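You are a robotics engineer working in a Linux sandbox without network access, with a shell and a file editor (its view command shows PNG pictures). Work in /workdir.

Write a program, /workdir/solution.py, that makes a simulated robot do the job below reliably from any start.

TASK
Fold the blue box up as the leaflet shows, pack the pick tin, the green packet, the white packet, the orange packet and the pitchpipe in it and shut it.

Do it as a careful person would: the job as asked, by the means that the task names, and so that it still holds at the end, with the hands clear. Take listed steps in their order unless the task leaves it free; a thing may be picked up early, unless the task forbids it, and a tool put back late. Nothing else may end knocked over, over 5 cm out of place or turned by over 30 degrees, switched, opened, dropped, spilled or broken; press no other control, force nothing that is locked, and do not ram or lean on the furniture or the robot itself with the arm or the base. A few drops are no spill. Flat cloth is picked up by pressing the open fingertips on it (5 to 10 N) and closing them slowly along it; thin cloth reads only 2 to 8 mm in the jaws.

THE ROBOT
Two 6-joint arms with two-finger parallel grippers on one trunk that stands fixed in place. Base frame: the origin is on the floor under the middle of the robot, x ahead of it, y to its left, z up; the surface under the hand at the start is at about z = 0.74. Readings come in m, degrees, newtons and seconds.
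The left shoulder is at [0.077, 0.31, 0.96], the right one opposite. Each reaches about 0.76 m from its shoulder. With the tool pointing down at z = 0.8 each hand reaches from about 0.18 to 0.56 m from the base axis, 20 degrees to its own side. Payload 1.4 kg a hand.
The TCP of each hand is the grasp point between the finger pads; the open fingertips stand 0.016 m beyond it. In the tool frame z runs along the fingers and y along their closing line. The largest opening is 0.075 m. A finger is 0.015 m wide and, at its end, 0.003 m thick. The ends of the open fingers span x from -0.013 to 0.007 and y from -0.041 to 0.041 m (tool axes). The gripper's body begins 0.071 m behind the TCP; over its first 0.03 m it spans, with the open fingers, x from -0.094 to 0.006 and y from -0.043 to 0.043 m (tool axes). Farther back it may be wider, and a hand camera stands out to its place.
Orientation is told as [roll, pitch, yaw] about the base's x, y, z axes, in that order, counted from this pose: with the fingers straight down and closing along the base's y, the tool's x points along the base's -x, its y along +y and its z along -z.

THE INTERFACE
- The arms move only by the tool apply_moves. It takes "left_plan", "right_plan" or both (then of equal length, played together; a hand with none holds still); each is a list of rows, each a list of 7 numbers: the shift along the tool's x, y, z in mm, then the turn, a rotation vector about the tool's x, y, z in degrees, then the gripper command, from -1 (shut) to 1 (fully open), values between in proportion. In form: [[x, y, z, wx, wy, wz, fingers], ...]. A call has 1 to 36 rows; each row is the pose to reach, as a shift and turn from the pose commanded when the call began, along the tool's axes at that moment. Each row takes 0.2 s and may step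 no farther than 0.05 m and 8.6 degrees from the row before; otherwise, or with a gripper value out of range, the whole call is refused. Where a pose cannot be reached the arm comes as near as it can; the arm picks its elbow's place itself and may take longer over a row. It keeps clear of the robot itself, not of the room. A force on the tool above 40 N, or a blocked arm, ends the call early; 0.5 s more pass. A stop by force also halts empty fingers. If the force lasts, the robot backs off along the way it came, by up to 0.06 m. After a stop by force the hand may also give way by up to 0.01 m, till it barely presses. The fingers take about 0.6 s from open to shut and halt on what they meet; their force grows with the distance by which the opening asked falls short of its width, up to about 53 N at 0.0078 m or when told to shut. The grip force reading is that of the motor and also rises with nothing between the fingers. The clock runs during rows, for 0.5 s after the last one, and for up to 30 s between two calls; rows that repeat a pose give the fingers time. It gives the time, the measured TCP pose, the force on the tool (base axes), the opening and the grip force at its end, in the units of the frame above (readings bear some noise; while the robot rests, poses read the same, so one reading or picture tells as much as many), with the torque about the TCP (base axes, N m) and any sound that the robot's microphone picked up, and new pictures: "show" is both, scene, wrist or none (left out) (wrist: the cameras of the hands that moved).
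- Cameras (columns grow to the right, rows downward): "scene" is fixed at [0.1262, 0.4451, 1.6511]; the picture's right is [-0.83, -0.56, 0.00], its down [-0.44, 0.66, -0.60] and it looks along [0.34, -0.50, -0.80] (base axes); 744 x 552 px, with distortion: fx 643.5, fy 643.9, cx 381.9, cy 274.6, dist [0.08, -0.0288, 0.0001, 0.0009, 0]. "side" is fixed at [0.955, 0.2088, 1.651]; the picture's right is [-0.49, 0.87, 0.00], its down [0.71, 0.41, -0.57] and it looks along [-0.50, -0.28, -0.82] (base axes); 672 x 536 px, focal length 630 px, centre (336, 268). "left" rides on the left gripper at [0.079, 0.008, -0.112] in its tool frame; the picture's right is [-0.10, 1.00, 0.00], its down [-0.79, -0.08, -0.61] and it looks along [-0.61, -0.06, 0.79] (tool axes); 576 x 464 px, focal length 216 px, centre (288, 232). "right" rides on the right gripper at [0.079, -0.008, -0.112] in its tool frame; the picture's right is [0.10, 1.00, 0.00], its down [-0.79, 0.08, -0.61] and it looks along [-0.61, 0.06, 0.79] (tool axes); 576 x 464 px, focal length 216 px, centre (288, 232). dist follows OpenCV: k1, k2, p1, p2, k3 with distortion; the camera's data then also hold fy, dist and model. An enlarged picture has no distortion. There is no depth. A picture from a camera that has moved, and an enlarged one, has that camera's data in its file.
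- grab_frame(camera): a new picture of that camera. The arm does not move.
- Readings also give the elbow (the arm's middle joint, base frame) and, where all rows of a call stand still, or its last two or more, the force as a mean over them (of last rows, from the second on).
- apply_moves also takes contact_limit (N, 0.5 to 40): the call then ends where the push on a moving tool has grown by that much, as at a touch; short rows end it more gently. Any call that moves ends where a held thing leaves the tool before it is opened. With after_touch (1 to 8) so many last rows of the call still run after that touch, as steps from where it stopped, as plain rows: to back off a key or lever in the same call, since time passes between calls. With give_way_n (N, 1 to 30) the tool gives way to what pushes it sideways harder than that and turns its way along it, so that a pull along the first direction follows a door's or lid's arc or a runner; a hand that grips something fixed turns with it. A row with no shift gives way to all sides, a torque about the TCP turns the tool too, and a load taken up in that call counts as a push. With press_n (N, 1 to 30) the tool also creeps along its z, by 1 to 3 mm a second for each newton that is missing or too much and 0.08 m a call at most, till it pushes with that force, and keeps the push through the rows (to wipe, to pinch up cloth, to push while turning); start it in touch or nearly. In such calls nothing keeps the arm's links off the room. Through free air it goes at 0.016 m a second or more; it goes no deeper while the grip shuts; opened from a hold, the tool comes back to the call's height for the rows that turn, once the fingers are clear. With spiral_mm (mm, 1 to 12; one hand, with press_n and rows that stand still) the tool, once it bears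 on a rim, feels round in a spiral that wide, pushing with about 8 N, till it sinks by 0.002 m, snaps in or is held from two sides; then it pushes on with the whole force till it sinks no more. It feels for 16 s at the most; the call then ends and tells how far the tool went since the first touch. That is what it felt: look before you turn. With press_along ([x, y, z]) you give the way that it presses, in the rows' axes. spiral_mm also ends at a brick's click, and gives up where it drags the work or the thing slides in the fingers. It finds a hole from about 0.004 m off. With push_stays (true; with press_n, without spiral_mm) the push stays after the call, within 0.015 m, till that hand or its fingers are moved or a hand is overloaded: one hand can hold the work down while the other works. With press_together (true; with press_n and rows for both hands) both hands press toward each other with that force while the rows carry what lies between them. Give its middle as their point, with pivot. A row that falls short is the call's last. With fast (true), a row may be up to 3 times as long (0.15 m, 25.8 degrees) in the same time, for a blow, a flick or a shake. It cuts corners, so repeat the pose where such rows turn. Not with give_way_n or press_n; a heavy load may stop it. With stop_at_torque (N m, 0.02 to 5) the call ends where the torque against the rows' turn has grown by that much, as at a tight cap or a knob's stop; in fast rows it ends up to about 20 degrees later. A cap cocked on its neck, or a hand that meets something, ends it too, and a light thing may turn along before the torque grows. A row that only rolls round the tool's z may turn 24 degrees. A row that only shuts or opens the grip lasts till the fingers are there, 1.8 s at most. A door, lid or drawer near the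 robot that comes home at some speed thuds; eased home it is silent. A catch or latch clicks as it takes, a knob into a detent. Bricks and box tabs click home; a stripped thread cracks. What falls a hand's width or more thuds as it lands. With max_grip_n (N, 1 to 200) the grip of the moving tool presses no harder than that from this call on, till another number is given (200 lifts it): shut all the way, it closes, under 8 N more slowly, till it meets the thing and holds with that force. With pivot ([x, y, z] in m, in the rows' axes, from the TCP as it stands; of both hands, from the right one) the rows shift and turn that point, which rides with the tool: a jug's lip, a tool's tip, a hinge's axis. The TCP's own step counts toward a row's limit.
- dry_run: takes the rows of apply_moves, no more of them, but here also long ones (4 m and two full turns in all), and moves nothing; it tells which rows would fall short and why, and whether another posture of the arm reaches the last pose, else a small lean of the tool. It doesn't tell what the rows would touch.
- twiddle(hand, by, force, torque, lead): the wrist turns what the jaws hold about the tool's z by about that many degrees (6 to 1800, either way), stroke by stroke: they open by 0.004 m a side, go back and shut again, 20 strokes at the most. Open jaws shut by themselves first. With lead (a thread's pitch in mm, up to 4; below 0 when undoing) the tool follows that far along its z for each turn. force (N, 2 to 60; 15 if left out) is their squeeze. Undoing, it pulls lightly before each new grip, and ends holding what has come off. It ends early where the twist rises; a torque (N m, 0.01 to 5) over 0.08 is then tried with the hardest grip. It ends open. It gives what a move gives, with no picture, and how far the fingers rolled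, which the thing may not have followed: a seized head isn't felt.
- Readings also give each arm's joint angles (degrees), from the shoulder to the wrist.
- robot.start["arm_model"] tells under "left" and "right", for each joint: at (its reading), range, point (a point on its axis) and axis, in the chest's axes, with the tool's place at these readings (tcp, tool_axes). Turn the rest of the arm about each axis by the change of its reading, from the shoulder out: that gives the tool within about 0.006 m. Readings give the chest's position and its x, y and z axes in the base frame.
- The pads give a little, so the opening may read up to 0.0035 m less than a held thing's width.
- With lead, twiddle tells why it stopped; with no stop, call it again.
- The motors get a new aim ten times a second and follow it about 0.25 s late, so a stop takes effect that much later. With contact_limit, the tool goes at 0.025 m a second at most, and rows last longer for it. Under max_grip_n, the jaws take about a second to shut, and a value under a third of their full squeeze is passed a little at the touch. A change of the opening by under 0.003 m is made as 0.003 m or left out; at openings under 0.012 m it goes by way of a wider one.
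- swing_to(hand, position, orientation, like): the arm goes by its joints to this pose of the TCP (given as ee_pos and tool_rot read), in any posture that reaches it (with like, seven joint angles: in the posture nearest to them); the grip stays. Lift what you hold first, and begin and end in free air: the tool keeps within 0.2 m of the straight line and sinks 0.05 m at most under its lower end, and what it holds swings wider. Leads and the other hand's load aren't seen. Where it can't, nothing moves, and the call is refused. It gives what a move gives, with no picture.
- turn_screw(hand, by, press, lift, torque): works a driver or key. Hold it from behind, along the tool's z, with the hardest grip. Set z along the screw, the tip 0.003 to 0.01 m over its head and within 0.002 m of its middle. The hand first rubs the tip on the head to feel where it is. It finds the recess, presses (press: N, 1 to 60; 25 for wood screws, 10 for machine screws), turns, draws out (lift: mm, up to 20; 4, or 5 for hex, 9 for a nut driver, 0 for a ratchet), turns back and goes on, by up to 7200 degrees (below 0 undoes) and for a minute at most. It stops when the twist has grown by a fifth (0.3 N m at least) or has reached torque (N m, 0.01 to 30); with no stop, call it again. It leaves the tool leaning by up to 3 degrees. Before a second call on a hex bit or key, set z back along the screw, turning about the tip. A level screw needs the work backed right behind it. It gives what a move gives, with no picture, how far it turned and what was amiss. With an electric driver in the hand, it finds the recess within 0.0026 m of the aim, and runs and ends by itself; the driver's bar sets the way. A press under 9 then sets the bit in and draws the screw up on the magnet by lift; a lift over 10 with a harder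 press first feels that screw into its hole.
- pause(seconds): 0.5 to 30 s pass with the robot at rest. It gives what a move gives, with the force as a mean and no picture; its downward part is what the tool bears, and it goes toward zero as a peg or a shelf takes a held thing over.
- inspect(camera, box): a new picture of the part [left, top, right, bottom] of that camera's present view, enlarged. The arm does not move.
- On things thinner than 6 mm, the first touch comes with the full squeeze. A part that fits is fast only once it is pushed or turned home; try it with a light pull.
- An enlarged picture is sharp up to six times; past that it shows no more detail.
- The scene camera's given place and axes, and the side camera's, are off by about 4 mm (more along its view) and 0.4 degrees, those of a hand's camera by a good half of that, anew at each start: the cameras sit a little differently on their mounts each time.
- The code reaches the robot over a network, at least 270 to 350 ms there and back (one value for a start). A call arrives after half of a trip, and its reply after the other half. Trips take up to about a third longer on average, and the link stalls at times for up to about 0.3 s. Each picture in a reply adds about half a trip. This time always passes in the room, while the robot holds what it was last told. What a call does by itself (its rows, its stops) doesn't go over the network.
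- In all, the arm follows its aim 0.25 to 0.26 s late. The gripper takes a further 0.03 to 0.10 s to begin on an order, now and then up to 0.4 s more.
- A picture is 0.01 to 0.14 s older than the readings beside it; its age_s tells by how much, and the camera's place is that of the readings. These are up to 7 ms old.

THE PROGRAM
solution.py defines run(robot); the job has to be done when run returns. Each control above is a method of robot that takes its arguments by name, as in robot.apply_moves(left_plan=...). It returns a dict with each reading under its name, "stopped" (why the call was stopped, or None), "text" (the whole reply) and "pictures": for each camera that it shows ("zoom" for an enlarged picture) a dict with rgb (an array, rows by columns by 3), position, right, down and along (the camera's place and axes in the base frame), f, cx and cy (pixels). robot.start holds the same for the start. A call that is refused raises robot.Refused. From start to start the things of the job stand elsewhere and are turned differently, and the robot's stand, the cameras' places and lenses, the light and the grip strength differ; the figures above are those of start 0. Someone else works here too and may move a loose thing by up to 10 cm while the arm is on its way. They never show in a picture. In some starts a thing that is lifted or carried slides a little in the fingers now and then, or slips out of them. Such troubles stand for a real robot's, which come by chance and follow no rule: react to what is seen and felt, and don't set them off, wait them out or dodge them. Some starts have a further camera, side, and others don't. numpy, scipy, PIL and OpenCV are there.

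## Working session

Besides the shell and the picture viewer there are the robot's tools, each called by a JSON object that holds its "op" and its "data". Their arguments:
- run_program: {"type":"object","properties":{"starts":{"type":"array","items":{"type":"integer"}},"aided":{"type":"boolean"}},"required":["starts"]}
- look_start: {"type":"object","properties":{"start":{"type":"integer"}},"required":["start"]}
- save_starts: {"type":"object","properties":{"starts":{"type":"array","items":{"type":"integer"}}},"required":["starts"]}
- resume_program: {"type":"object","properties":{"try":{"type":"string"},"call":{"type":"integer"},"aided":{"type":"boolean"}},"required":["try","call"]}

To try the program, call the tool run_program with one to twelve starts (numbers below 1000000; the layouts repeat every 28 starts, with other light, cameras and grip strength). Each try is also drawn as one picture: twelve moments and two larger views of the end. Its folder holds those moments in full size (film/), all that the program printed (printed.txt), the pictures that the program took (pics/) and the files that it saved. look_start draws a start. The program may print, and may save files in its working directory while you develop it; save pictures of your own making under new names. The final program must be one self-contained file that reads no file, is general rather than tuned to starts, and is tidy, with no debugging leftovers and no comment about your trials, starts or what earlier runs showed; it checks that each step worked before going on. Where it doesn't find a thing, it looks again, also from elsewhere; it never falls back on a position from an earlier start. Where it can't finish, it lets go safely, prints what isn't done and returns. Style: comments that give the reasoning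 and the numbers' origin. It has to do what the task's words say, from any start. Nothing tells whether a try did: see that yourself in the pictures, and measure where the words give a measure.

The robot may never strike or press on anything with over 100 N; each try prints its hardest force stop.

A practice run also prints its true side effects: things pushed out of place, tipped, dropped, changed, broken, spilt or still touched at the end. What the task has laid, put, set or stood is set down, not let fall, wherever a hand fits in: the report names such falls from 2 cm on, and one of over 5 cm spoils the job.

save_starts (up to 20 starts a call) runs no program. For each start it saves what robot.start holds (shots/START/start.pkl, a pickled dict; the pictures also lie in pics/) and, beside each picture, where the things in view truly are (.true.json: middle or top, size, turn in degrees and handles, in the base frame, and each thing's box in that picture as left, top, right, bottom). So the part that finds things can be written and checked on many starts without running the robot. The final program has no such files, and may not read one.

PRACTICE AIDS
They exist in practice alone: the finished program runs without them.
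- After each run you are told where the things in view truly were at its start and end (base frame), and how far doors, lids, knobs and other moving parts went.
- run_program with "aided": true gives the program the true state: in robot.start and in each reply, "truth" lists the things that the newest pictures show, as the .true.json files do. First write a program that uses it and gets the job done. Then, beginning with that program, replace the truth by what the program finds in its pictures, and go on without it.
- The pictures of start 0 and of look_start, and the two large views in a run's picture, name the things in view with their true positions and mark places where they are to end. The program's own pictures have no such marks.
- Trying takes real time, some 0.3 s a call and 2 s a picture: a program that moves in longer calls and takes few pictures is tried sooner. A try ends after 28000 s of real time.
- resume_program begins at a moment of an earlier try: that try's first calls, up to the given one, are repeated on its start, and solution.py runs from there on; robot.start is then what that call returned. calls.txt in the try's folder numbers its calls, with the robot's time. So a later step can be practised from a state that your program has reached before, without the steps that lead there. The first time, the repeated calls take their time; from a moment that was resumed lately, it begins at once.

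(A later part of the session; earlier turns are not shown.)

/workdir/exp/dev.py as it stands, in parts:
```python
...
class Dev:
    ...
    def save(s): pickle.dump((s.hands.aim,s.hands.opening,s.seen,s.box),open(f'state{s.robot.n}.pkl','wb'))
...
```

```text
truly, at the start (base frame, m): blue box middle [0.457, -0.178, 0.741], turned -120.0 degrees; pick tin middle [0.551, -0.007, 0.748], turned -179.0 degrees; blue box inside top [0.458, -0.179, 0.743], turned -120.0 degrees; green packet middle [0.338, 0.058, 0.749], turned 90.0 degrees; white packet middle [0.659, 0.038, 0.748], turned -165.0 degrees; orange packet middle [0.352, -0.345, 0.75], turned -32.0 degrees; pitchpipe middle [0.517, -0.411, 0.748], turned 57.0 degrees; hand brush middle [0.455, 0.335, 0.889], turned -88.0 degrees; blue box right side middle [0.401, -0.273, 0.741], turned to 0.0 degrees (shut 90.0, open 0.0); blue box right back ear middle [0.483, -0.321, 0.741], turned to 0.0 degrees (shut 90.0, open 0.0); blue box right front ear middle [0.317, -0.224, 0.741], turned to -0.0 degrees (shut 90.0, open 0.0); blue box back wall middle [0.539, -0.227, 0.741], turned to -0.0 degrees (shut 90.0, open 0.0); blue box front wall middle [0.375, -0.13, 0.741], turned to -0.0 degrees (shut 90.0, open 0.0); blue box right lid wing middle [0.569, -0.36, 0.741], turned to 0.0 degrees (shut 90.0, open 0.0); sponge middle [0.452, 0.625, 0.866]; blue box wall top middle [0.352, -0.116, 0.741], turned to -0.0 degrees (shut 90.0, open 0.0)
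truly, at the end (base frame, m): blue box inside top [0.359, -0.117, 0.743], turned -95.0 degrees; blue box right lid wing middle [0.355, -0.199, 0.77], turned to 89.2 degrees (shut 90.0, open 0.0); blue box right side middle [0.35, -0.203, 0.765], turned to 89.5 degrees (shut 90.0, open 0.0); blue box wall top middle [0.289, -0.111, 0.788], turned to 92.9 degrees (shut 90.0, open 0.0); blue box lid middle [0.365, -0.118, 0.788], turned to 92.9 degrees (shut 90.0, open 0.0); blue box lid flap middle [0.298, -0.112, 0.769], turned to 86.7 degrees (shut 90.0, open 0.0); blue box front wall middle [0.286, -0.111, 0.765], turned to 89.4 degrees (shut 90.0, open 0.0); blue box inner wall middle [0.293, -0.111, 0.765], turned to 86.2 degrees (shut 90.0, open 0.0); blue box back wall middle [0.43, -0.123, 0.765], turned to 87.4 degrees (shut 90.0, open 0.0); sponge middle [0.452, 0.625, 0.866]; blue box left lid wing middle [0.369, -0.038, 0.771], turned to 97.9 degrees (shut 90.0, open 0.0); blue box left side middle [0.365, -0.031, 0.765], turned to 89.6 degrees (shut 90.0, open 0.0); hand brush middle [0.455, 0.335, 0.889], turned -88.0 degrees; sanding block middle [0.535, 0.625, 0.865], turned -84.0 degrees
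truly, parts that move: blue box right side turns from 90 (shut) to 0 (open) degrees: 0 at the start, 0 to 148.5 on the way, 89.5 at the end; blue box right back ear turns from 90 (shut) to 0 (open) degrees: 0 at the start, -34.9 to 161 on the way, 89.9 at the end; blue box right front ear turns from 90 (shut) to 0 (open) degrees: -0 at the start, -35 to 154.3 on the way, 89.6 at the end; blue box back wall turns from 90 (shut) to 0 (open) degrees: -0 at the start, -0.1 to 90.5 on the way, 87.4 at the end; blue box front wall turns from 90 (shut) to 0 (open) degrees: -0 at the start, -0 to 90.5 on the way, 89.4 at the end; blue box right lid wing turns from 90 (shut) to 0 (open) degrees: 0 at the start, 0 to 157.1 on the way, 89.2 at the end; blue box wall top turns from 90 (shut) to 0 (open) degrees: -0 at the start, -0 to 96.6 on the way, 92.9 at the end; blue box lid turns from 90 (shut) to 0 (open) degrees: -0 at the start, -0.9 to 92.9 on the way, 92.9 at the end
The box is folded, packed and shut.

start 507: the program ran to its end; ended at 924 s after 513 calls; force stops 0; side effects: none; picture: runs/109_start507/film.png
truly, at the start (base frame, m): blue box middle [0.419, -0.076, 0.741], turned -116.0 degrees; pick tin middle [0.4, 0.208, 0.748], turned 67.0 degrees; blue box inside top [0.421, -0.077, 0.743], turned -116.0 degrees; green packet middle [0.492, 0.149, 0.749], turned 34.0 degrees; white packet middle [0.61, 0.073, 0.748], turned 21.0 degrees; orange packet middle [0.384, -0.336, 0.75], turned 118.0 degrees; pitchpipe middle [0.737, -0.28, 0.748], turned 22.0 degrees; hand brush middle [0.455, 0.385, 0.889], turned -88.0 degrees; blue box right side middle [0.37, -0.175, 0.741], turned to 0.0 degrees (shut 90.0, open 0.0); blue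 box right front ear middle [0.283, -0.131, 0.741], turned to -0.0 degrees (shut 90.0, open 0.0); blue box right back ear middle [0.455, -0.217, 0.741], turned to 0.0 degrees (shut 90.0, open 0.0); blue box front wall middle [0.334, -0.034, 0.741], turned to -0.0 degrees (shut 90.0, open 0.0); blue box wall top middle [0.31, -0.022, 0.741], turned to -0.0 degrees (shut 90.0, open 0.0); blue box back wall middle [0.505, -0.119, 0.741], turned to -0.0 degrees (shut 90.0, open 0.0); blue box inner wall middle [0.286, -0.01, 0.741], turned to -0.0 degrees (shut 90.0, open 0.0); blue box right lid wing middle [0.544, -0.249, 0.741], turned to 0.0 degrees (shut 90.0, open 0.0)
truly, at the end (base frame, m): blue box middle [0.358, -0.092, 0.741], turned -93.0 degrees; blue box inside top [0.36, -0.092, 0.743], turned -93.0 degrees; blue box right lid wing middle [0.358, -0.172, 0.771], turned to 95.3 degrees (shut 90.0, open 0.0); blue box right side middle [0.354, -0.178, 0.765], turned to 89.3 degrees (shut 90.0, open 0.0); blue box wall top middle [0.29, -0.088, 0.788], turned to 90.8 degrees (shut 90.0, open 0.0); blue box lid flap middle [0.298, -0.088, 0.77], turned to 87.2 degrees (shut 90.0, open 0.0); blue box lid middle [0.366, -0.092, 0.789], turned to 92.3 degrees (shut 90.0, open 0.0); blue box front wall middle [0.287, -0.088, 0.765], turned to 89.4 degrees (shut 90.0, open 0.0); blue box inner wall middle [0.294, -0.088, 0.765], turned to 88.4 degrees (shut 90.0, open 0.0); blue box back wall middle [0.431, -0.096, 0.765], turned to 87.3 degrees (shut 90.0, open 0.0); blue box left lid wing middle [0.367, -0.012, 0.771], turned to 97.8 degrees (shut 90.0, open 0.0); blue box left side middle [0.363, -0.005, 0.765], turned to 89.3 degrees (shut 90.0, open 0.0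); sponge middle [0.452, 0.675, 0.866]; hand brush middle [0.455, 0.385, 0.889], turned -88.0 degrees
truly, parts that move: blue box right side turns from 90 (shut) to 0 (open) degrees: 0 at the start, 0 to 147 on the way, 89.3 at the end; blue box right front ear turns from 90 (shut) to 0 (open) degrees: -0 at the start, -28.8 to 158.9 on the way, 89.6 at the end; blue box right back ear turns from 90 (shut) to 0 (open) degrees: 0 at the start, -28.7 to 161.8 on the way, 89.5 at the end; blue box front wall turns from 90 (shut) to 0 (open) degrees: -0 at the start, -0 to 90.6 on the way, 89.4 at the end; blue box wall top turns from 90 (shut) to 0 (open) degrees: -0 at the start, -0 to 95.5 on the way, 90.8 at the end; blue box back wall turns from 90 (shut) to 0 (open) degrees: -0 at the start, -0.1 to 90.5 on the way, 87.3 at the end; blue box inner wall turns from 90 (shut) to 0 (open) degrees: -0 at the start, -0 to 110.7 on the way, 88.4 at the end; blue box right lid wing turns from 90 (shut) to 0 (open) degrees: 0 at the start, 0 to 165.5 on the way, 95.3 at the end
The box is folded, packed and shut.

start 508: the program ran to its end; ended at 896 s after 453 calls; force stops 0; side effects: none; picture: runs/109_start508/film.png
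truly, at the start (base frame, m): blue box middle [0.386, -0.065, 0.741], turned -100.0 degrees; pick tin middle [0.33, 0.201, 0.748], turned -133.0 degrees; blue box inside top [0.388, -0.065, 0.743], turned -100.0 degrees; green packet middle [0.545, 0.166, 0.749], turned 96.0 degrees; white packet middle [0.426, 0.125, 0.748], turned -156.0 degrees; orange packet middle [0.357, -0.264, 0.75], turned 94.0 degrees; pitchpipe middle [0.432, -0.357, 0.748], turned 138.0 degrees; hand brush middle [0.405, 0.385, 0.889], turned -88.0 degrees; sponge middle [0.402, 0.675, 0.866]; blue box right front ear middle [0.272, -0.157, 0.741], turned to -0.0 degrees (shut 90.0, open 0.0); blue box wall top middle [0.266, -0.044, 0.741], turned to -0.0 degrees (shut 90.0, open 0.0); blue box inner wall middle [0.24, -0.04, 0.741], turned to -0.0 degrees (shut 90.0, open 0.0); blue box front wall middle [0.292, -0.049, 0.741], turned to -0.0 degrees (shut 90.0, open 0.0); blue box right side middle [0.368, -0.173, 0.741], turned to 0.0 degrees (shut 90.0, open 0.0); sanding block middle [0.485, 0.675, 0.865], turned -84.0 degrees; blue box left front ear middle [0.309, 0.06, 0.741], turned to -0.0 degrees (shut 90.0, open 0.0)
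truly, at the end (base frame, m): blue box middle [0.332, -0.091, 0.741], turned -93.0 degrees; blue box inside top [0.334, -0.091, 0.743], turned -93.0 degrees; blue box right lid wing middle [0.332, -0.172, 0.77], turned to 92.2 degrees (shut 90.0, open 0.0); blue box right side middle [0.328, -0.178, 0.765], turned to 89.4 degrees (shut 90.0, open 0.0); blue box wall top middle [0.264, -0.087, 0.788], turned to 91.7 degrees (shut 90.0, open 0.0); blue box lid middle [0.339, -0.091, 0.788], turned to 93.2 degrees (shut 90.0, open 0.0); blue box lid flap middle [0.272, -0.088, 0.768], turned to 86.4 degrees (shut 90.0, open 0.0); blue box inner wall middle [0.268, -0.088, 0.765], turned to 87.5 degrees (shut 90.0, open 0.0); blue box front wall middle [0.261, -0.087, 0.765], turned to 89.4 degrees (shut 90.0, open 0.0); blue box back wall middle [0.405, -0.095, 0.765], turned to 87.4 degrees (shut 90.0, open 0.0); sponge middle [0.402, 0.675, 0.866]; blue box left lid wing middle [0.341, -0.011, 0.77], turned to 95.9 degrees (shut 90.0, open 0.0); hand brush middle [0.405, 0.385, 0.889], turned -88.0 degrees; blue box left back ear middle [0.404, -0.034, 0.765], turned to 89.4 degrees (shut 90.0, open 0.0); blue box left side middle [0.337, -0.004, 0.765], turned to 89.4 degrees (shut 90.0, open 0.0); sanding block middle [0.485, 0.675, 0.865], turned -84.0 degrees
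truly, parts that move: blue box right front ear turns from 90 (shut) to 0 (open) degrees: -0 at the start, -30.7 to 157.6 on the way, 89.6 at the end; blue box wall top turns from 90 (shut) to 0 (open) degrees: -0 at the start, -0 to 93.7 on the way, 91.7 at the end; blue box inner wall turns from 90 (shut) to 0 (open) degrees: -0 at the start, -0 to 111.2 on the way, 87.5 at the end; blue box front wall turns from 90 (shut) to 0 (open) degrees: -0 at the start, -0 to 90.5 on the way, 89.4 at the end; blue box right side turns from 90 (shut) to 0 (open) degrees: 0 at the start, -0.1 to 147.5 on the way, 89.4 at the end; blue box left front ear turns from 90 (shut) to 0 (open) degrees: -0 at the start, -39.5 to 159.6 on the way, 89.6 at the end; blue box left side turns from 90 (shut) to 0 (open) degrees: 0 at the start, -0.1 to 149.7 on the way, 89.4 at the end; blue box right back ear turns from 90 (shut) to 0 (open) degrees: 0 at the start, -30.6 to 157.6 on the way, 89.5 at the end
The box is folded, packed and shut.

start 509: the program ran to its end; ended at 964 s after 521 calls; force stops 0; side effects: none; picture: runs/109_start509/film.png
truly, at the start (base frame, m): blue box middle [0.445, -0.033, 0.741], turned -88.0 degrees; pick tin middle [0.483, 0.184, 0.748], turned -4.0 degrees; blue box inside top [0.447, -0.033, 0.743], turned -88.0 degrees; green packet middle [0.613, 0.202, 0.749], turned -117.0 degrees; white packet middle [0.4, 0.199, 0.748], turned -169.0 degrees; orange packet middle [0.45, -0.349, 0.75], turned -139.0 degrees; pitchpipe middle [0.604, -0.327, 0.748], turned 1.0 degrees; hand brush middle [0.405, 0.385, 0.889], turned -88.0 degrees; blue box right front ear middle [0.35, -0.145, 0.741], turned to -0.0 degrees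 (shut 90.0, open 0.0); blue box right side middle [0.448, -0.143, 0.741], turned to 0.0 degrees (shut 90.0, open 0.0); sponge middle [0.402, 0.675, 0.866]; blue box wall top middle [0.323, -0.036, 0.741], turned to -0.0 degrees (shut 90.0, open 0.0); blue box front wall middle [0.35, -0.035, 0.741], turned to -0.0 degrees (shut 90.0, open 0.0); blue box inner wall middle [0.296, -0.036, 0.741], turned to 0.0 degrees (shut 90.0, open 0.0); blue box right back ear middle [0.542, -0.14, 0.741], turned to 0.0 degrees (shut 90.0, open 0.0); sanding block middle [0.485, 0.675, 0.865], turned -84.0 degrees
truly, at the end (base frame, m): blue box middle [0.332, -0.079, 0.741], turned -95.0 degrees; blue box inside top [0.334, -0.08, 0.743], turned -95.0 degrees; blue box right lid wing middle [0.329, -0.16, 0.77], turned to 94.5 degrees (shut 90.0, open 0.0); blue box right side middle [0.324, -0.166, 0.765], turned to 89.4 degrees (shut 90.0, open 0.0); blue box wall top middle [0.264, -0.073, 0.789], turned to 89.7 degrees (shut 90.0, open 0.0); blue box lid middle [0.339, -0.08, 0.788], turned to 92.9 degrees (shut 90.0, open 0.0); blue box lid flap middle [0.272, -0.074, 0.769], turned to 86.7 degrees (shut 90.0, open 0.0); blue box inner wall middle [0.268, -0.074, 0.765], turned to 89.4 degrees (shut 90.0, open 0.0); blue box front wall middle [0.26, -0.073, 0.765], turned to 89.4 degrees (shut 90.0, open 0.0); blue box back wall middle [0.404, -0.086, 0.765], turned to 87.4 degrees (shut 90.0, open 0.0); sponge middle [0.402, 0.675, 0.866]; blue box left lid wing middle [0.343, -0.001, 0.77], turned to 98.3 degrees (shut 90.0, open 0.0); hand brush middle [0.405, 0.385, 0.889], turned -88.0 degrees; blue box left side middle [0.34, 0.007, 0.765], turned to 89.4 degrees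 (shut 90.0, open 0.0); sanding block middle [0.485, 0.675, 0.865], turned -84.0 degrees
truly, parts that move: blue box right front ear turns from 90 (shut) to 0 (open) degrees: -0 at the start, -40.9 to 159.5 on the way, 89.6 at the end; blue box right side turns from 90 (shut) to 0 (open) degrees: 0 at the start, -0.1 to 150 on the way, 89.4 at the end; blue box wall top turns from 90 (shut) to 0 (open) degrees: -0 at the start, -0 to 95.8 on the way, 89.7 at the end; blue box front wall turns from 90 (shut) to 0 (open) degrees: -0 at the start, -0 to 90.5 on the way, 89.4 at the end; blue box inner wall turns from 90 (shut) to 0 (open) degrees: 0 at the start, 0 to 111.6 on the way, 89.4 at the end; blue box right back ear turns from 90 (shut) to 0 (open) degrees: 0 at the start, -40.8 to 160.8 on the way, 90.1 at the end; blue box left front ear turns from 90 (shut) to 0 (open) degrees: -0 at the start, -32.4 to 158.4 on the way, 89.6 at the end; blue box left side turns from 90 (shut) to 0 (open) degrees: 0 at the start, -0.1 to 147.9 on the way, 89.4 at the end
The box is folded, packed and shut.

start 510: the program ran to its end; ended at 923 s after 500 calls; force stops 0; side effects: none; picture: runs/109_start510/film.png
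truly, at the start (base frame, m): blue box middle [0.497, -0.097, 0.741], turned -119.0 degrees; pick tin middle [0.524, 0.198, 0.748], turned -167.0 degrees; blue box inside top [0.498, -0.098, 0.743], turned -119.0 degrees; green packet middle [0.321, 0.06, 0.749], turned -135.0 degrees; white packet middle [0.643, 0.062, 0.748], turned -63.0 degrees; orange packet middle [0.361, -0.266, 0.75], turned 174.0 degrees; pitchpipe middle [0.332, -0.346, 0.748], turned -138.0 degrees; blue box right front ear middle [0.358, -0.145, 0.741], turned to -0.0 degrees (shut 90.0, open 0.0); blue box right side middle [0.442, -0.193, 0.741], turned to 0.0 degrees (shut 90.0, open 0.0); blue box inner wall middle [0.367, -0.024, 0.741], turned to 0.0 degrees (shut 90.0, open 0.0); blue box wall top middle [0.39, -0.037, 0.741], turned to -0.0 degrees (shut 90.0, open 0.0); blue box left front ear middle [0.466, 0.046, 0.741], turned to -0.0 degrees (shut 90.0, open 0.0); blue box front wall middle [0.414, -0.051, 0.741], turned to -0.0 degrees (shut 90.0, open 0.0); hand brush middle [0.405, 0.385, 0.889], turned -88.0 degrees; blue box right back ear middle [0.525, -0.24, 0.741], turned to 0.0 degrees (shut 90.0, open 0.0); blue box left side middle [0.551, -0.001, 0.741], turned to 0.0 degrees (shut 90.0, open 0.0)
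truly, at the end (base frame, m): blue box middle [0.346, -0.079, 0.741], turned -94.0 degrees; blue box inside top [0.348, -0.079, 0.743], turned -94.0 degrees; blue box right lid wing middle [0.345, -0.159, 0.771], turned to 96.8 degrees (shut 90.0, open 0.0); blue box right side middle [0.34, -0.166, 0.765], turned to 89.6 degrees (shut 90.0, open 0.0); blue box wall top middle [0.278, -0.074, 0.788], turned to 93.1 degrees (shut 90.0, open 0.0); blue box lid middle [0.353, -0.08, 0.789], turned to 92.5 degrees (shut 90.0, open 0.0); blue box lid flap middle [0.286, -0.075, 0.77], turned to 87.1 degrees (shut 90.0, open 0.0); blue box front wall middle [0.275, -0.074, 0.765], turned to 89.4 degrees (shut 90.0, open 0.0); blue box inner wall middle [0.282, -0.074, 0.765], turned to 86.0 degrees (shut 90.0, open 0.0); blue box back wall middle [0.419, -0.084, 0.765], turned to 87.3 degrees (shut 90.0, open 0.0); blue box left front ear middle [0.282, -0.017, 0.765], turned to 89.6 degrees (shut 90.0, open 0.0); sponge middle [0.402, 0.675, 0.866]; blue box left lid wing middle [0.356, 0.0, 0.771], turned to 96.4 degrees (shut 90.0, open 0.0); blue box left side middle [0.353, 0.007, 0.765], turned to 89.6 degrees (shut 90.0, open 0.0); hand brush middle [0.405, 0.385, 0.889], turned -88.0 degrees; sanding block middle [0.485, 0.675, 0.865], turned -84.0 degrees
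truly, parts that move: blue box right front ear turns from 90 (shut) to 0 (open) degrees: -0 at the start, -33.5 to 155.6 on the way, 89.6 at the end; blue box right side turns from 90 (shut) to 0 (open) degrees: 0 at the start, -0.1 to 148.2 on the way, 89.6 at the end; blue box inner wall turns from 90 (shut) to 0 (open) degrees: 0 at the start, 0 to 110.9 on the way, 86 at the end; blue box wall top turns from 90 (shut) to 0 (open) degrees: -0 at the start, -0 to 96.6 on the way, 93.1 at the end; blue box left front ear turns from 90 (shut) to 0 (open) degrees: -0 at the start, -65.5 to 159.6 on the way, 89.6 at the end; blue box front wall turns from 90 (shut) to 0 (open) degrees: -0 at the start, -0 to 90.5 on the way, 89.4 at the end; blue box right back ear turns from 90 (shut) to 0 (open) degrees: 0 at the start, -33.5 to 158 on the way, 89.4 at the end; blue box left side turns from 90 (shut) to 0 (open) degrees: 0 at the start, -0.1 to 157.1 on the way, 89.6 at the end
The box is folded, packed and shut.

start 511: the program ran to its end; ended at 1356 s after 683 calls; force stops 0; side effects: none; picture: runs/109_start511/film.png
truly, at the start (base frame, m): blue box middle [0.404, -0.213, 0.741], turned -75.0 degrees; pick tin middle [0.314, -0.007, 0.748], turned -144.0 degrees; blue box inside top [0.406, -0.213, 0.743], turned -75.0 degrees; green packet middle [0.399, -0.02, 0.749], turned -178.0 degrees; white packet middle [0.511, 0.041, 0.748], turned -38.0 degrees; orange packet middle [0.371, -0.473, 0.75], turned -128.0 degrees; pitchpipe middle [0.546, -0.389, 0.748], turned -28.0 degrees; hand brush middle [0.405, 0.285, 0.889], turned -88.0 degrees; blue box right front ear middle [0.339, -0.345, 0.741], turned to -0.0 degrees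 (shut 90.0, open 0.0); sponge middle [0.402, 0.575, 0.866]; blue box right side middle [0.433, -0.32, 0.741], turned to 0.0 degrees (shut 90.0, open 0.0); blue box wall top middle [0.286, -0.245, 0.741], turned to -0.0 degrees (shut 90.0, open 0.0); blue box front wall middle [0.312, -0.238, 0.741], turned to -0.0 degrees (shut 90.0, open 0.0); blue box inner wall middle [0.261, -0.252, 0.741], turned to -0.0 degrees (shut 90.0, open 0.0); sanding block middle [0.485, 0.575, 0.865], turned -84.0 degrees; maple blank middle [0.574, 0.47, 0.862], turned -90.0 degrees
truly, at the end (base frame, m): blue box middle [0.35, -0.138, 0.741], turned -93.0 degrees; pick tin middle [0.387, -0.11, 0.751], turned -92.0 degrees; blue box inside top [0.352, -0.138, 0.743], turned -93.0 degrees; green packet middle [0.337, -0.256, 0.749], turned -179.0 degrees; white packet middle [0.327, -0.134, 0.751], turned -3.0 degrees; orange packet middle [0.321, -0.182, 0.753], turned 177.0 degrees; pitchpipe middle [0.384, -0.178, 0.751], turned -30.0 degrees; blue box left front ear middle [0.284, -0.077, 0.765], turned to 89.6 degrees (shut 90.0, open 0.0); blue box wall top middle [0.281, -0.135, 0.789], turned to 90.0 degrees (shut 90.0, open 0.0); blue box left side middle [0.354, -0.051, 0.765], turned to 89.2 degrees (shut 90.0, open 0.0); blue box right front ear middle [0.279, -0.192, 0.765], turned to 89.6 degrees (shut 90.0, open 0.0); blue box inner wall middle [0.285, -0.135, 0.765], turned to 89.2 degrees (shut 90.0, open 0.0); blue box front wall middle [0.278, -0.134, 0.765], turned to 89.4 degrees (shut 90.0, open 0.0); blue box right side middle [0.345, -0.224, 0.765], turned to 90.0 degrees (shut 90.0, open 0.0); blue box left back ear middle [0.421, -0.081, 0.765], turned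 to 89.3 degrees (shut 90.0, open 0.0); blue box right back ear middle [0.415, -0.201, 0.765], turned to 89.5 degrees (shut 90.0, open 0.0)
truly, parts that move: blue box right front ear turns from 90 (shut) to 0 (open) degrees: -0 at the start, -47.6 to 155.1 on the way, 89.6 at the end; blue box right side turns from 90 (shut) to 0 (open) degrees: 0 at the start, 0 to 151.7 on the way, 90 at the end; blue box wall top turns from 90 (shut) to 0 (open) degrees: -0 at the start, -0 to 95.1 on the way, 90 at the end; blue box front wall turns from 90 (shut) to 0 (open) degrees: -0 at the start, -0 to 90.6 on the way, 89.4 at the end; blue box inner wall turns from 90 (shut) to 0 (open) degrees: -0 at the start, -0 to 109.2 on the way, 89.2 at the end; blue box right back ear turns from 90 (shut) to 0 (open) degrees: 0 at the start, -47.5 to 158.1 on the way, 89.5 at the end; blue box left front ear turns from 90 (shut) to 0 (open) degrees: -0 at the start, -35.6 to 156.3 on the way, 89.6 at the end; blue box left side turns from 90 (shut) to 0 (open) degrees: 0 at the start, -0.1 to 148.7 on the way, 89.2 at the end
Could not shut the lid (the flap has not bent); looking again.
Could not shut the lid (the lid has not come along); looking again.
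Could not shut the lid (the lid has not come along); looking again.
Could not shut the lid (the lid has not come along); looking again.
Could not shut the lid (the lid has not come along); looking again.
Could not shut the lid (the lid has not come along); looking again.
Could not shut the lid (the lid has not come along); looking again.
Stopped, since could not shut the lid. Not done: shut, withdraw.
```

View /workdir/runs/109_start511/film.png

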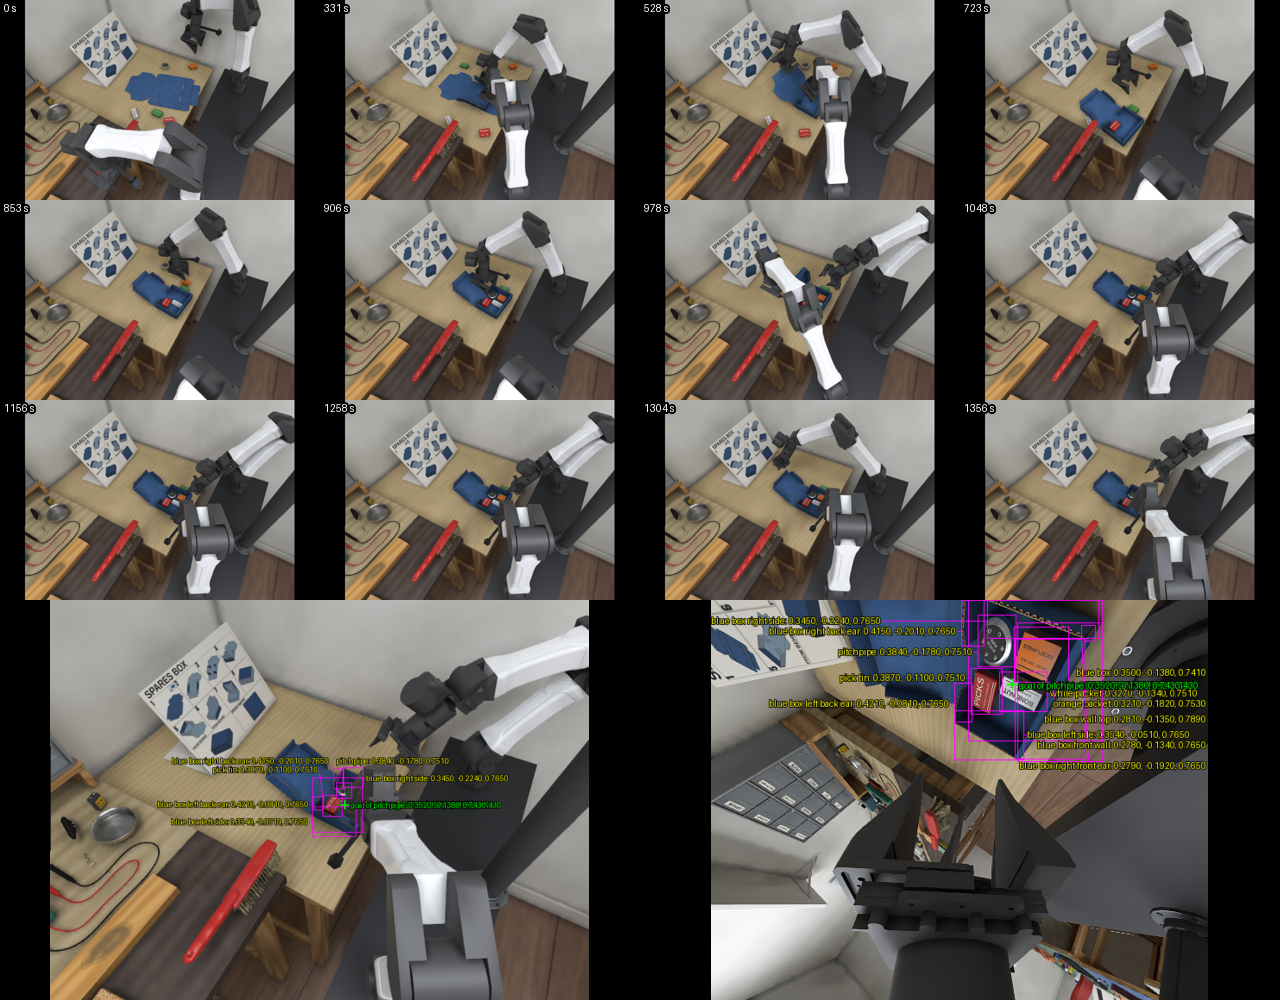

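```bash
cd /workdir; ls runs/109_start511/ runs/109_start511/film; ls runs/109_start511/pics | grep png | tr '\n' ' '; sed -n 330,683p runs/109_start511/calls.txt | awk '{printf "%s:%s%s ", $1, $2, ($4=="grab_frame"?"g":"")}'; cat src/90_dev.py | head -120
```

```text
runs/109_start511/:
calls.txt
film
film.png
pics
printed.txt
solution.py

runs/109_start511/film:
00_0s.png
01_331s.png
02_528s.png
03_723s.png
04_853s.png
05_906s.png
06_978s.png
07_1048s.png
08_1156s.png
09_1258s.png
10_1304s.png
11_1356s.png
000_left.png 000_right.png 000_scene.png 000_side.png 004_side.png 005_scene.png 006_side.png 007_scene.png 011_left.png 012_right.png 015_left.png 016_right.png 018_left.png 019_right.png 022_left.png 023_right.png 025_left.png 026_right.png 029_left.png 030_right.png 031_side.png 032_scene.png 035_side.png 036_scene.png 037_left.png 038_right.png 046_side.png 047_scene.png 048_right.png 059_side.png 060_scene.png 061_right.png 063_side.png 064_scene.png 065_right.png 076_side.png 077_scene.png 078_right.png 083_side.png 084_scene.png 085_left.png 095_side.png 096_scene.png 097_left.png 099_side.png 100_scene.png 101_left.png 102_right.png 110_side.png 111_scene.png 112_left.png 113_right.png 115_side.png 116_scene.png 117_left.png 118_right.png 126_side.png 127_scene.png 128_left.png 129_right.png 130_side.png 131_scene.png 132_left.png 133_right.png 137_side.png 138_scene.png 139_right.png 147_side.png 148_scene.png 149_right.png 153_side.png 154_scene.png 155_left.png 156_right.png 163_side.png 164_scene.png 165_left.png 166_right.png 169_side.png 170_scene.png 171_right.png 179_side.png 180_scene.png 181_right.png 186_side.png 187_scene.png 188_left.png 189_right.png 196_side.png 197_scene.png 198_left.png 199_right.png 201_side.png 202_scene.png 203_left.png 204_right.png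 212_side.png 213_scene.png 214_left.png 215_right.png 217_side.png 218_scene.png 219_left.png 220_right.png 230_side.png 231_scene.png 232_left.png 233_right.png 235_side.png 236_scene.png 237_left.png 238_right.png 246_side.png 247_scene.png 248_left.png 249_right.png 251_side.png 252_scene.png 253_left.png 254_right.png 264_side.png 265_scene.png 266_left.png 267_right.png 269_side.png 270_scene.png 271_left.png 272_right.png 290_side.png 291_scene.png 292_left.png 293_right.png 296_side.png 297_scene.png 298_right.png 305_side.png 306_scene.png 307_right.png 310_side.png 311_scene.png 312_left.png 313_right.png 322_side.png 323_scene.png 324_left.png 325_right.png 327_side.png 328_scene.png 329_left.png 330_right.png 336_side.png 337_scene.png 338_left.png 339_right.png 341_side.png 342_scene.png 343_left.png 344_right.png 350_side.png 351_scene.png 352_left.png 353_right.png 355_side.png 356_scene.png 357_left.png 358_right.png 365_side.png 366_scene.png 367_left.png 368_right.png 370_side.png 371_scene.png 372_left.png 382_side.png 383_scene.png 384_left.png 385_side.png 386_scene.png 387_left.png 391_side.png 392_scene.png 393_right.png 402_side.png 403_scene.png 404_right.png 405_side.png 406_scene.png 407_right.png 409_side.png 410_scene.png 411_right.png 421_side.png 422_scene.png 423_right.png 424_side.png 425_scene.png 426_right.png 427_side.png 428_scene.png 429_right.png 430_side.png 431_scene.png 432_right.png 434_side.png 435_scene.png 436_right.png 440_side.png 441_scene.png 442_right.png 444_side.png 445_scene.png 446_left.png 455_side.png 456_scene.png 457_left.png 458_side.png 459_scene.png 460_left.png 462_side.png 463_scene.png 464_left.png 474_side.png 475_scene.png 476_left.png 477_side.png 478_scene.png 479_left.png 483_side.png 484_scene.png 485_right.png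 494_side.png 495_scene.png 496_right.png 497_side.png 498_scene.png 499_right.png 501_side.png 502_scene.png 503_right.png 513_side.png 514_scene.png 515_right.png 516_side.png 517_scene.png 518_right.png 520_side.png 521_scene.png 522_right.png 532_side.png 533_scene.png 534_right.png 535_side.png 536_scene.png 537_right.png 540_side.png 541_scene.png 542_left.png 543_right.png 548_side.png 549_scene.png 550_left.png 551_right.png 557_side.png 558_scene.png 559_left.png 560_right.png 563_side.png 564_scene.png 565_left.png 566_right.png 571_side.png 572_scene.png 573_left.png 574_right.png 577_side.png 578_scene.png 579_left.png 580_right.png 585_side.png 586_scene.png 587_left.png 588_right.png 590_side.png 591_scene.png 592_left.png 593_right.png 598_side.png 599_scene.png 600_left.png 601_right.png 605_side.png 606_scene.png 607_left.png 608_right.png 610_side.png 611_scene.png 612_left.png 613_right.png 618_side.png 619_scene.png 620_left.png 621_right.png 625_side.png 626_scene.png 627_left.png 628_right.png 630_side.png 631_scene.png 632_left.png 633_right.png 638_side.png 639_scene.png 640_left.png 641_right.png 645_side.png 646_scene.png 647_left.png 648_right.png 650_side.png 651_scene.png 652_left.png 653_right.png 658_side.png 659_scene.png 660_left.png 661_right.png 665_side.png 666_scene.png 667_left.png 668_right.png 670_side.png 671_scene.png 672_left.png 673_right.png 678_side.png 679_scene.png 680_left.png 681_right.png 685_side.png 686_scene.png 687_left.png 688_right.png 690_side.png 691_scene.png 692_left.png 693_right.png 698_side.png 699_scene.png 700_left.png 701_right.png 705_side.png 706_scene.png 707_left.png 708_right.png 330:610.7g 331:613.4 332:617.2 333:625.3 334:626.3 335:628.9 336:631.8 337:632.1g 338:632.6g 339:633.1g 340:633.6g 341:638.2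 342:638.5g 343:639.0g 344:639.5g 345:641.4 346:643.0 347:645.4 348:646.8 349:649.4 350:651.6 351:653.0 352:655.1 353:657.4 354:657.7g 355:658.2g 356:658.7g 357:659.4g 358:659.9g 359:660.5g 360:671.9 361:673.7 362:677.9 363:678.3g 364:678.8g 365:679.3g 366:681.4 367:683.0 368:685.4 369:686.5 370:689.7 371:691.1 372:692.6 373:694.4 374:694.7g 375:695.3g 376:695.8g 377:696.4g 378:696.9g 379:697.4g 380:700.0 381:700.3g 382:700.8g 383:701.4g 384:703.2 385:704.9 386:707.3 387:709.2 388:712.1 389:714.3 390:715.7 391:717.8 392:720.2 393:720.5g 394:721.0g 395:721.6g 396:722.2g 397:722.8g 398:723.3g 399:724.0g 400:724.5g 401:725.1g 402:725.8g 403:726.3g 404:726.8g 405:753.2 406:753.5g 407:754.0g 408:754.6g 409:757.6 410:761.3 411:763.1 412:763.4g 413:764.0g 414:764.5g 415:775.5 416:775.8g 417:776.3g 418:776.8g 419:778.6 420:780.3 421:782.5 422:783.5 423:785.6 424:787.0 425:788.4 426:790.0 427:790.4g 428:790.9g 429:791.4g 430:791.9g 431:792.4g 432:792.9g 433:798.4 434:798.9g 435:799.4g 436:800.0g 437:801.8 438:803.5 439:805.9 440:807.3 441:809.7 442:812.0 443:813.4 444:815.4 445:817.7 446:818.0g 447:818.5g 448:819.0g 449:819.7g 450:820.2g 451:820.7g 452:832.4 453:834.2 454:837.3 455:837.6g 456:838.1g 457:838.6g 458:840.5 459:842.1 460:844.5 461:845.6 462:847.8 463:849.2 464:850.6 465:852.5 466:852.8g 467:853.3g 468:853.8g 469:854.3g 470:854.8g 471:855.3g 472:858.5 473:858.8g 474:859.4g 475:859.9g 476:861.8 477:863.4 478:865.8 479:867.2 480:869.3 481:871.5 482:872.9 483:874.9 484:877.2 485:877.5g 486:878.0g 487:878.6g 488:879.3g 489:879.8g 490:880.3g 491:885.0 492:885.3g 493:885.8g 494:886.3g 495:888.1 496:889.8 497:892.2 498:893.6 499:896.6 500:898.9 501:900.3 502:902.3 503:904.8 504:905.1g 505:905.6g 506:906.1g 507:906.8g 508:907.3g 509:907.8g 510:916.8 511:919.0 512:919.3g 513:919.8g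 514:920.4g 515:920.9g 516:923.8 517:930.6 518:933.3 519:934.5 520:934.8g 521:935.3g 522:935.8g 523:936.3g 524:944.7 525:945.9 526:949.0 527:950.8 528:954.4 529:954.7g 530:955.2g 531:955.8g 532:956.2g 533:959.4 534:963.3 535:963.6g 536:964.1g 537:964.7g 538:965.2g 539:970.8 540:972.4 541:974.0 542:977.6 543:977.9g 544:978.4g 545:978.9g 546:979.4g 547:1001.9 548:1008.2 549:1008.5g 550:1009.0g 551:1009.5g 552:1010.0g 553:1012.9 554:1020.8 555:1023.2 556:1025.0 557:1025.3g 558:1025.8g 559:1026.4g 560:1026.9g 561:1031.4 562:1031.7g 563:1032.2g 564:1032.8g 565:1033.3g 566:1036.3 567:1043.5 568:1046.2 569:1047.4 570:1047.7g 571:1048.2g 572:1048.7g 573:1049.3g 574:1071.6 575:1073.4 576:1076.8 577:1077.2g 578:1077.7g 579:1078.2g 580:1078.8g 581:1085.7 582:1086.1g 583:1086.6g 584:1087.1g 585:1087.6g 586:1090.8 587:1097.8 588:1100.4 589:1101.7 590:1102.0g 591:1102.5g 592:1103.0g 593:1103.5g 594:1125.9 595:1127.5 596:1131.0 597:1131.3g 598:1131.8g 599:1132.3g 600:1132.8g 601:1139.7 602:1140.0g 603:1140.5g 604:1141.0g 605:1141.6g 606:1144.5 607:1151.6 608:1154.2 609:1155.6 610:1155.9g 611:1156.4g 612:1156.9g 613:1157.4g 614:1162.4 615:1164.0 616:1167.4 617:1167.8g 618:1168.3g 619:1169.0g 620:1169.5g 621:1192.4 622:1192.8g 623:1193.3g 624:1193.8g 625:1194.3g 626:1197.3 627:1204.3 628:1207.0 629:1208.2 630:1208.5g 631:1209.0g 632:1209.5g 633:1210.0g 634:1215.0 635:1216.6 636:1220.0 637:1220.4g 638:1220.9g 639:1221.4g 640:1221.9g 641:1241.4 642:1241.7g 643:1242.2g 644:1242.7g 645:1243.2g 646:1246.1 647:1253.1 648:1255.8 649:1257.0 650:1257.3g 651:1257.8g 652:1258.3g 653:1258.8g 654:1277.2 655:1278.9 656:1282.3 657:1282.6g 658:1283.1g 659:1283.7g 660:1284.1g 661:1303.7 662:1304.0g 663:1304.5g 664:1305.0g 665:1305.5g 666:1308.3 667:1315.4 668:1318.0 669:1319.2 670:1319.5g 671:1320.0g 672:1320.5g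 673:1321.0g 674:1325.3 675:1327.0 676:1330.4 677:1330.7g 678:1331.2g 679:1331.7g 680:1332.2g 681:1350.3 682:1352.1 683:1355.5 

# ---- dev only
import pickle,time,os,sys,glob,traceback
np.set_printoptions(suppress=True,linewidth=200,precision=1); cv2.setNumThreads(1)
NOSIDE=lambda k:k%2; STOP=None; CHEAT=False; ZOOM=True
TRUE={'left side':'left side','right side':'right side','left front ear':'left front ear','right front ear':'right front ear','left back ear':'left back ear','right back ear':'right back ear','front wall':'front','wall top':'top','inner wall':'inner','back wall':'back','lid':'lid','lid flap':'flap','left lid wing':'left wing','right lid wing':'right wing'}
def ab(n): return ''.join(w[0] for w in n.split()) if ' ' in n else n
def caller():
    f=sys._getframe(2); skip=('go','play','send','travel','travel_alone','approach','<lambda>','hold','bear','grip','dplay','dlook','g','look','attempt','views','view','<listcomp>')
    while f.f_code.co_name in skip: f=f.f_back
    return f'{f.f_code.co_name}:{f.f_lineno}'
class Tap:
    def __init__(s,robot): s.r=robot; s.start=dict(robot.start); s.Refused=robot.Refused; s.n=0; s.seen={}; s.truth={}; s.pics=[]; s.job=None; s.take(robot.start)
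    def take(s,r):
        ch=''
        for t in r.get('truth',[]):
            s.truth[t['name']]=t
            if 'now' in t and t['name'][9:] in TRUE:
                k=TRUE[t['name'][9:]]
                if abs(t['now']-s.seen.get(k,0))>=1.5: ch+=f" {ab(k)}:{t['now']:.0f}"; s.seen[k]=t['now']
        return ch
    def box(s):
        b=s.truth.get('blue box'); return b and on_table(*b['centre'][:2],b['yaw']+90)
    def __getattr__(s,k):
        f=getattr(s.r,k)
        def g(**kw):
            r=f(**kw); s.n+=1; ch=s.take(r); J=s.job
            if k=='grab_frame': s.pics.append((kw['camera'],{**J.hands.reply,**r}))
            elif k=='swing_to': LOG.write(f">> {s.n} RESYNC {kw['hand']} {caller()}\n")
            elif k=='apply_moves' and J.box is not None:
                o=''; H=J.hands; H.reply=r; B=J.box.frame
                for h in HANDS:
                    p=(inverse(B)@H.tip(h))[:3,3]*1000
                    if p[2]<125 and (h+'_plan' in kw or ch): o+=f" {h[0]}({p[0]:.0f},{p[1]:.0f},{p[2]:.0f})w{H.width(h):.0f}F{tuple(int(round(x)) for x in B[:3,:3].T@r[h+'_ft_force'])}".replace(', ',',')
                if s.box() is not None:
                    b=s.truth['blue box']; c=apply(inverse(B),b['centre'])*1000-s.bias; o+=f" box({c[0]:.0f},{c[1]:.0f},{c[2]:.0f}){wrap(b['yaw']+90-heading(B)):.0f}/{b.get('tilt')}"
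                x=' '.join(l[:100] for l in r['text'].split('\n') if 'heard' in l or 'stopped' in l or 'reach' in l)
                LOG.write(f"{s.n} {caller()}{o}{ch} {x}\n"); LOG.flush()
            return r
        return g
    bias=np.zeros(3)
def small(r):
    r=dict(r); r['pictures']={c:{**p,'rgb':cv2.imencode('.png',np.asarray(p['rgb']))[1]} for c,p in r['pictures'].items()}; r.pop('arm_model',0); return r
def dump(J,tag,**more):
    T=J.hands.robot; T.k=getattr(T,'_k',0) if '_k' in T.__dict__ else 0; T._k=T.k+1
    pickle.dump(dict(tag=tag,pics=[(c,small(r)) for c,r in T.pics],mount=J.eyes.errors,cov=J.eyes.covariance,offset=J.hands.offset,truth=dict(T.truth),seen=dict(T.seen),model=MODEL,**more),open(f'look{T.n:03d}.pkl','wb')); T.pics=[]
class DevJob(Job):
    def look(s,step_back=False):
        T=s.hands.robot; T.pics=[]; prior=(s.box.frame,dict(s.box.angles)); doubts=dict(s.doubts); tag=caller(); t0=time.process_time(); views=[]
        ok=False; v0=s.eyes.views
        def keep(h):
            views[:]=v0(h); return list(views)
        s.eyes.views=keep
        try: r=super().look(step_back); ok=True; return r
        finally:
            s.eyes.views=v0; views=views if ok else []
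            o=f'{T.n} LOOK {tag} {len(T.pics)}p {time.process_time()-t0:.1f}s {"/".join(str(int(x)) for x in agreement(views,s.box)) if views else "FAILED"}'
            if T.box() is not None:
                e=inverse(s.box.frame)@T.box(); o+=f' e({e[0,3]*1000-T.bias[0]:.0f},{e[1,3]*1000-T.bias[1]:.0f}){heading(e):.1f}'
            if s.station is not None: e=inverse(s.station)@s.box.frame; o+=f' s({e[0,3]*1000:.0f},{e[1,3]*1000:.0f}){heading(e):.0f}'
            o+=''.join(f' {ab(k)}:{s.angle(k):.0f}'+(f'({T.seen.get(k,0):.0f})' if T.truth else '') for k in PANELS if k in doubts or (T.truth and abs(s.angle(k)-T.seen.get(k,0))>6))
            LOG.write(o+'\n'); LOG.flush(); dump(s,tag,prior=prior,doubts=doubts,result=(s.box.frame,dict(s.box.angles)))
            if CHEAT and T.truth: s.box=s.box.folded({k:T.seen[k] for k in doubts if k in T.seen})
    def has_moved(s,thing,views):
        a=s.places[thing]; r=super().has_moved(thing,views)
        if s.places[thing] is not a: LOG.write(f'>> refound {gap(a,s.places[thing])[0]*1000:.0f}{s.errors([thing])}\n')
        return r
    def errors(s,things):
        T=s.hands.robot; o=''
        for th in things:
            t=T.truth.get(th.name); f=s.places.get(th)
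            if f is None: o+=f' {th.name[:5]}:--'
            elif t: e=(np.array(t['centre'])-f[:3,3]-s.box.frame[:3,:3]@T.bias/1000)*1000; o+=f" {th.name[:5]}:({e[0]:.0f},{e[1]:.0f}){0 if th.round else wrap(heading(f)-t['yaw'],180):.0f}"
        return o
    def locate(s,thing,hand,**k):
        T=s.hands.robot; T.pics=[]; tag=caller(); old=s.places.get(thing)
        try: super().locate(thing,hand,**k)
        finally:
            LOG.write(f"{T.n} LOCATE {tag} {len(T.pics)}p{s.errors([thing])} moved {0 if old is None or thing not in s.places else gap(old,s.places[thing])[0]*1000:.0f}\n"); dump(s,tag,thing=thing.name,old=old,table=s.table,result=(s.box.frame,dict(s.box.angles)))
    def survey(s):
        T=s.hands.robot
        try: super().survey()
        finally:
            if T.box() is not None and s.box: e=inverse(s.box.frame)@T.box(); T.bias=np.r_[e[:2,3]*1000,0]
            LOG.write(f'SURVEY table {s.table[:2,3]*1000} {heading(s.table):.1f} box {s.box.frame[:2,3]*1000} {heading(s.box.frame):.0f} bias {T.bias[:2]}{s.errors(THINGS)} off {s.hands.offset} m {[s.eyes.errors[h][:3] for h in HANDS]}\n'.replace('array',''))
    def tour(s):
        v=super().tour(); dump(s,'survey',table=s.table,result=(s.box.frame,{})); return v
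def state(J):
    T=J.hands.robot
    return dict(aim=J.hands.aim,opening=J.hands.opening,errors=J.eyes.errors,cov=J.eyes.covariance,fixed=J.eyes.fixed,table=J.table,box=(J.box.frame,J.box.angles),station=J.station,doubts=J.doubts,
        places={t.name:f for t,f in J.places.items()},packed=[t.name for t in J.packed],parked=J.parked['right'].place,seen=T.seen,truth=T.truth,bias=T.bias,n=T.n,model=MODEL,clock=J.hands.reply['clock'],ee=J.hands.reply['right_ee_pos'])
def run(robot):
    global LOG,MODEL
    LOG=open('log.txt','w'); T=Tap(robot); first=0; S=None
    if robot.start['clock']>1:
        for f in sorted(glob.glob('/workdir/runs/*/state_*.pkl'))[::-1]:
            if abs(float(f.split('_')[-1][:-4])-robot.start['clock'])<8:
                S=pickle.load(open(f,'rb'))
                if np.abs(np.array(S['ee'])-robot.start['right_ee_pos']).max()<.003: break
                S=None
        T.start.update({k:v for k,v in S['model'].items() if k not in T.start}); T.start.setdefault('pictures',{})
    MODEL={k:T.start[k] for k in('arm_model','chest position','chest axes')}
    J=T.job=DevJob(T)
    if not S and NOSIDE(round(robot.start['right_ee_pos'][0]*1e4)): J.eyes.fixed=['scene']; J.eyes.forget(); LOG.write('>> NOSIDE\n')
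    if S:
        H=J.hands; H.aim,H.opening=S['aim'],S['opening']; J.eyes.errors,J.eyes.covariance,J.eyes.fixed=S['errors'],S['cov'],S['fixed']; H.offset={h:J.eyes.errors[h,'joints'] for h in HANDS}; J.table,J.station,J.doubts=S['table'],S['station'],S['doubts']; J.box=Box(*S['box'])
        N={t.name:t for t in THINGS}; J.places={N[k]:f for k,f in S['places'].items()}; J.packed={N[k] for k in S['packed']}; J.laid=collections.Counter(J.packed); J.parked['right']=J.parked['right'].but(place=S.get('parked',(260,-270,1000))); T.seen,T.truth,T.bias,T.n=S['seen'],S['truth'],S['bias'],S['n']; first=S['next']
    say=lambda *a:(LOG.write('>> '+' '.join(map(str,a))+'\n'),LOG.flush())
    globals()['print']=say; t0=time.time(); res='done'
    for k,step in list(enumerate(J.steps()))[first:]:
        try: step()
        except Trouble as e: res=f'NOT DONE {step.__name__}: {e}'; say(res); J.let_go(); break
        except Exception: res='CRASH '+step.__name__; say(res,traceback.format_exc()); break
        say('END',step.__name__,'call',T.n,f"t={J.hands.reply['clock']:.0f} real={time.time()-t0:.0f} cpu={time.process_time():.0f}")
        pickle.dump({**state(J),'next':k+1},open(f"state_{T.n}_{J.hands.reply['clock']:.2f}.pkl",'wb'))
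        if step.__name__==STOP: break
    sys.stdout.write(res+'\n')
```

```bash
cd /workdir && cat > tools/sheet.py <<'E'
import sys
from PIL import Image,ImageDraw
run=sys.argv[1]; cols=int(sys.argv[2]); W=1800//cols; names=sys.argv[3:]
import glob,os
box=eval(os.environ.get('BOX','None'))
ims=[]
for n in names:
    f=glob.glob(f'/workdir/runs/{run}/pics/{int(n):03d}_*.png')[0]; i=Image.open(f).convert('RGB')
    if box and ('scene' in f or 'side' in f): i=i.crop(box)
    i=i.resize((W,W*i.height//i.width),Image.LANCZOS); ImageDraw.Draw(i).text((4,4),os.path.basename(f),fill=(255,255,0)); ims.append(i)
H=max(i.height for i in ims); o=Image.new('RGB',(W*cols,H*((len(ims)+cols-1)//cols)))
for k,i in enumerate(ims): o.paste(i,(k%cols*W,k//cols*H))
o.save('/workdir/v/a.png')
E
python3 tools/sheet.py 109_start511 4 393 404 407 411 423 426 429 432 436 442 446 457
```

```text
(no output)
```

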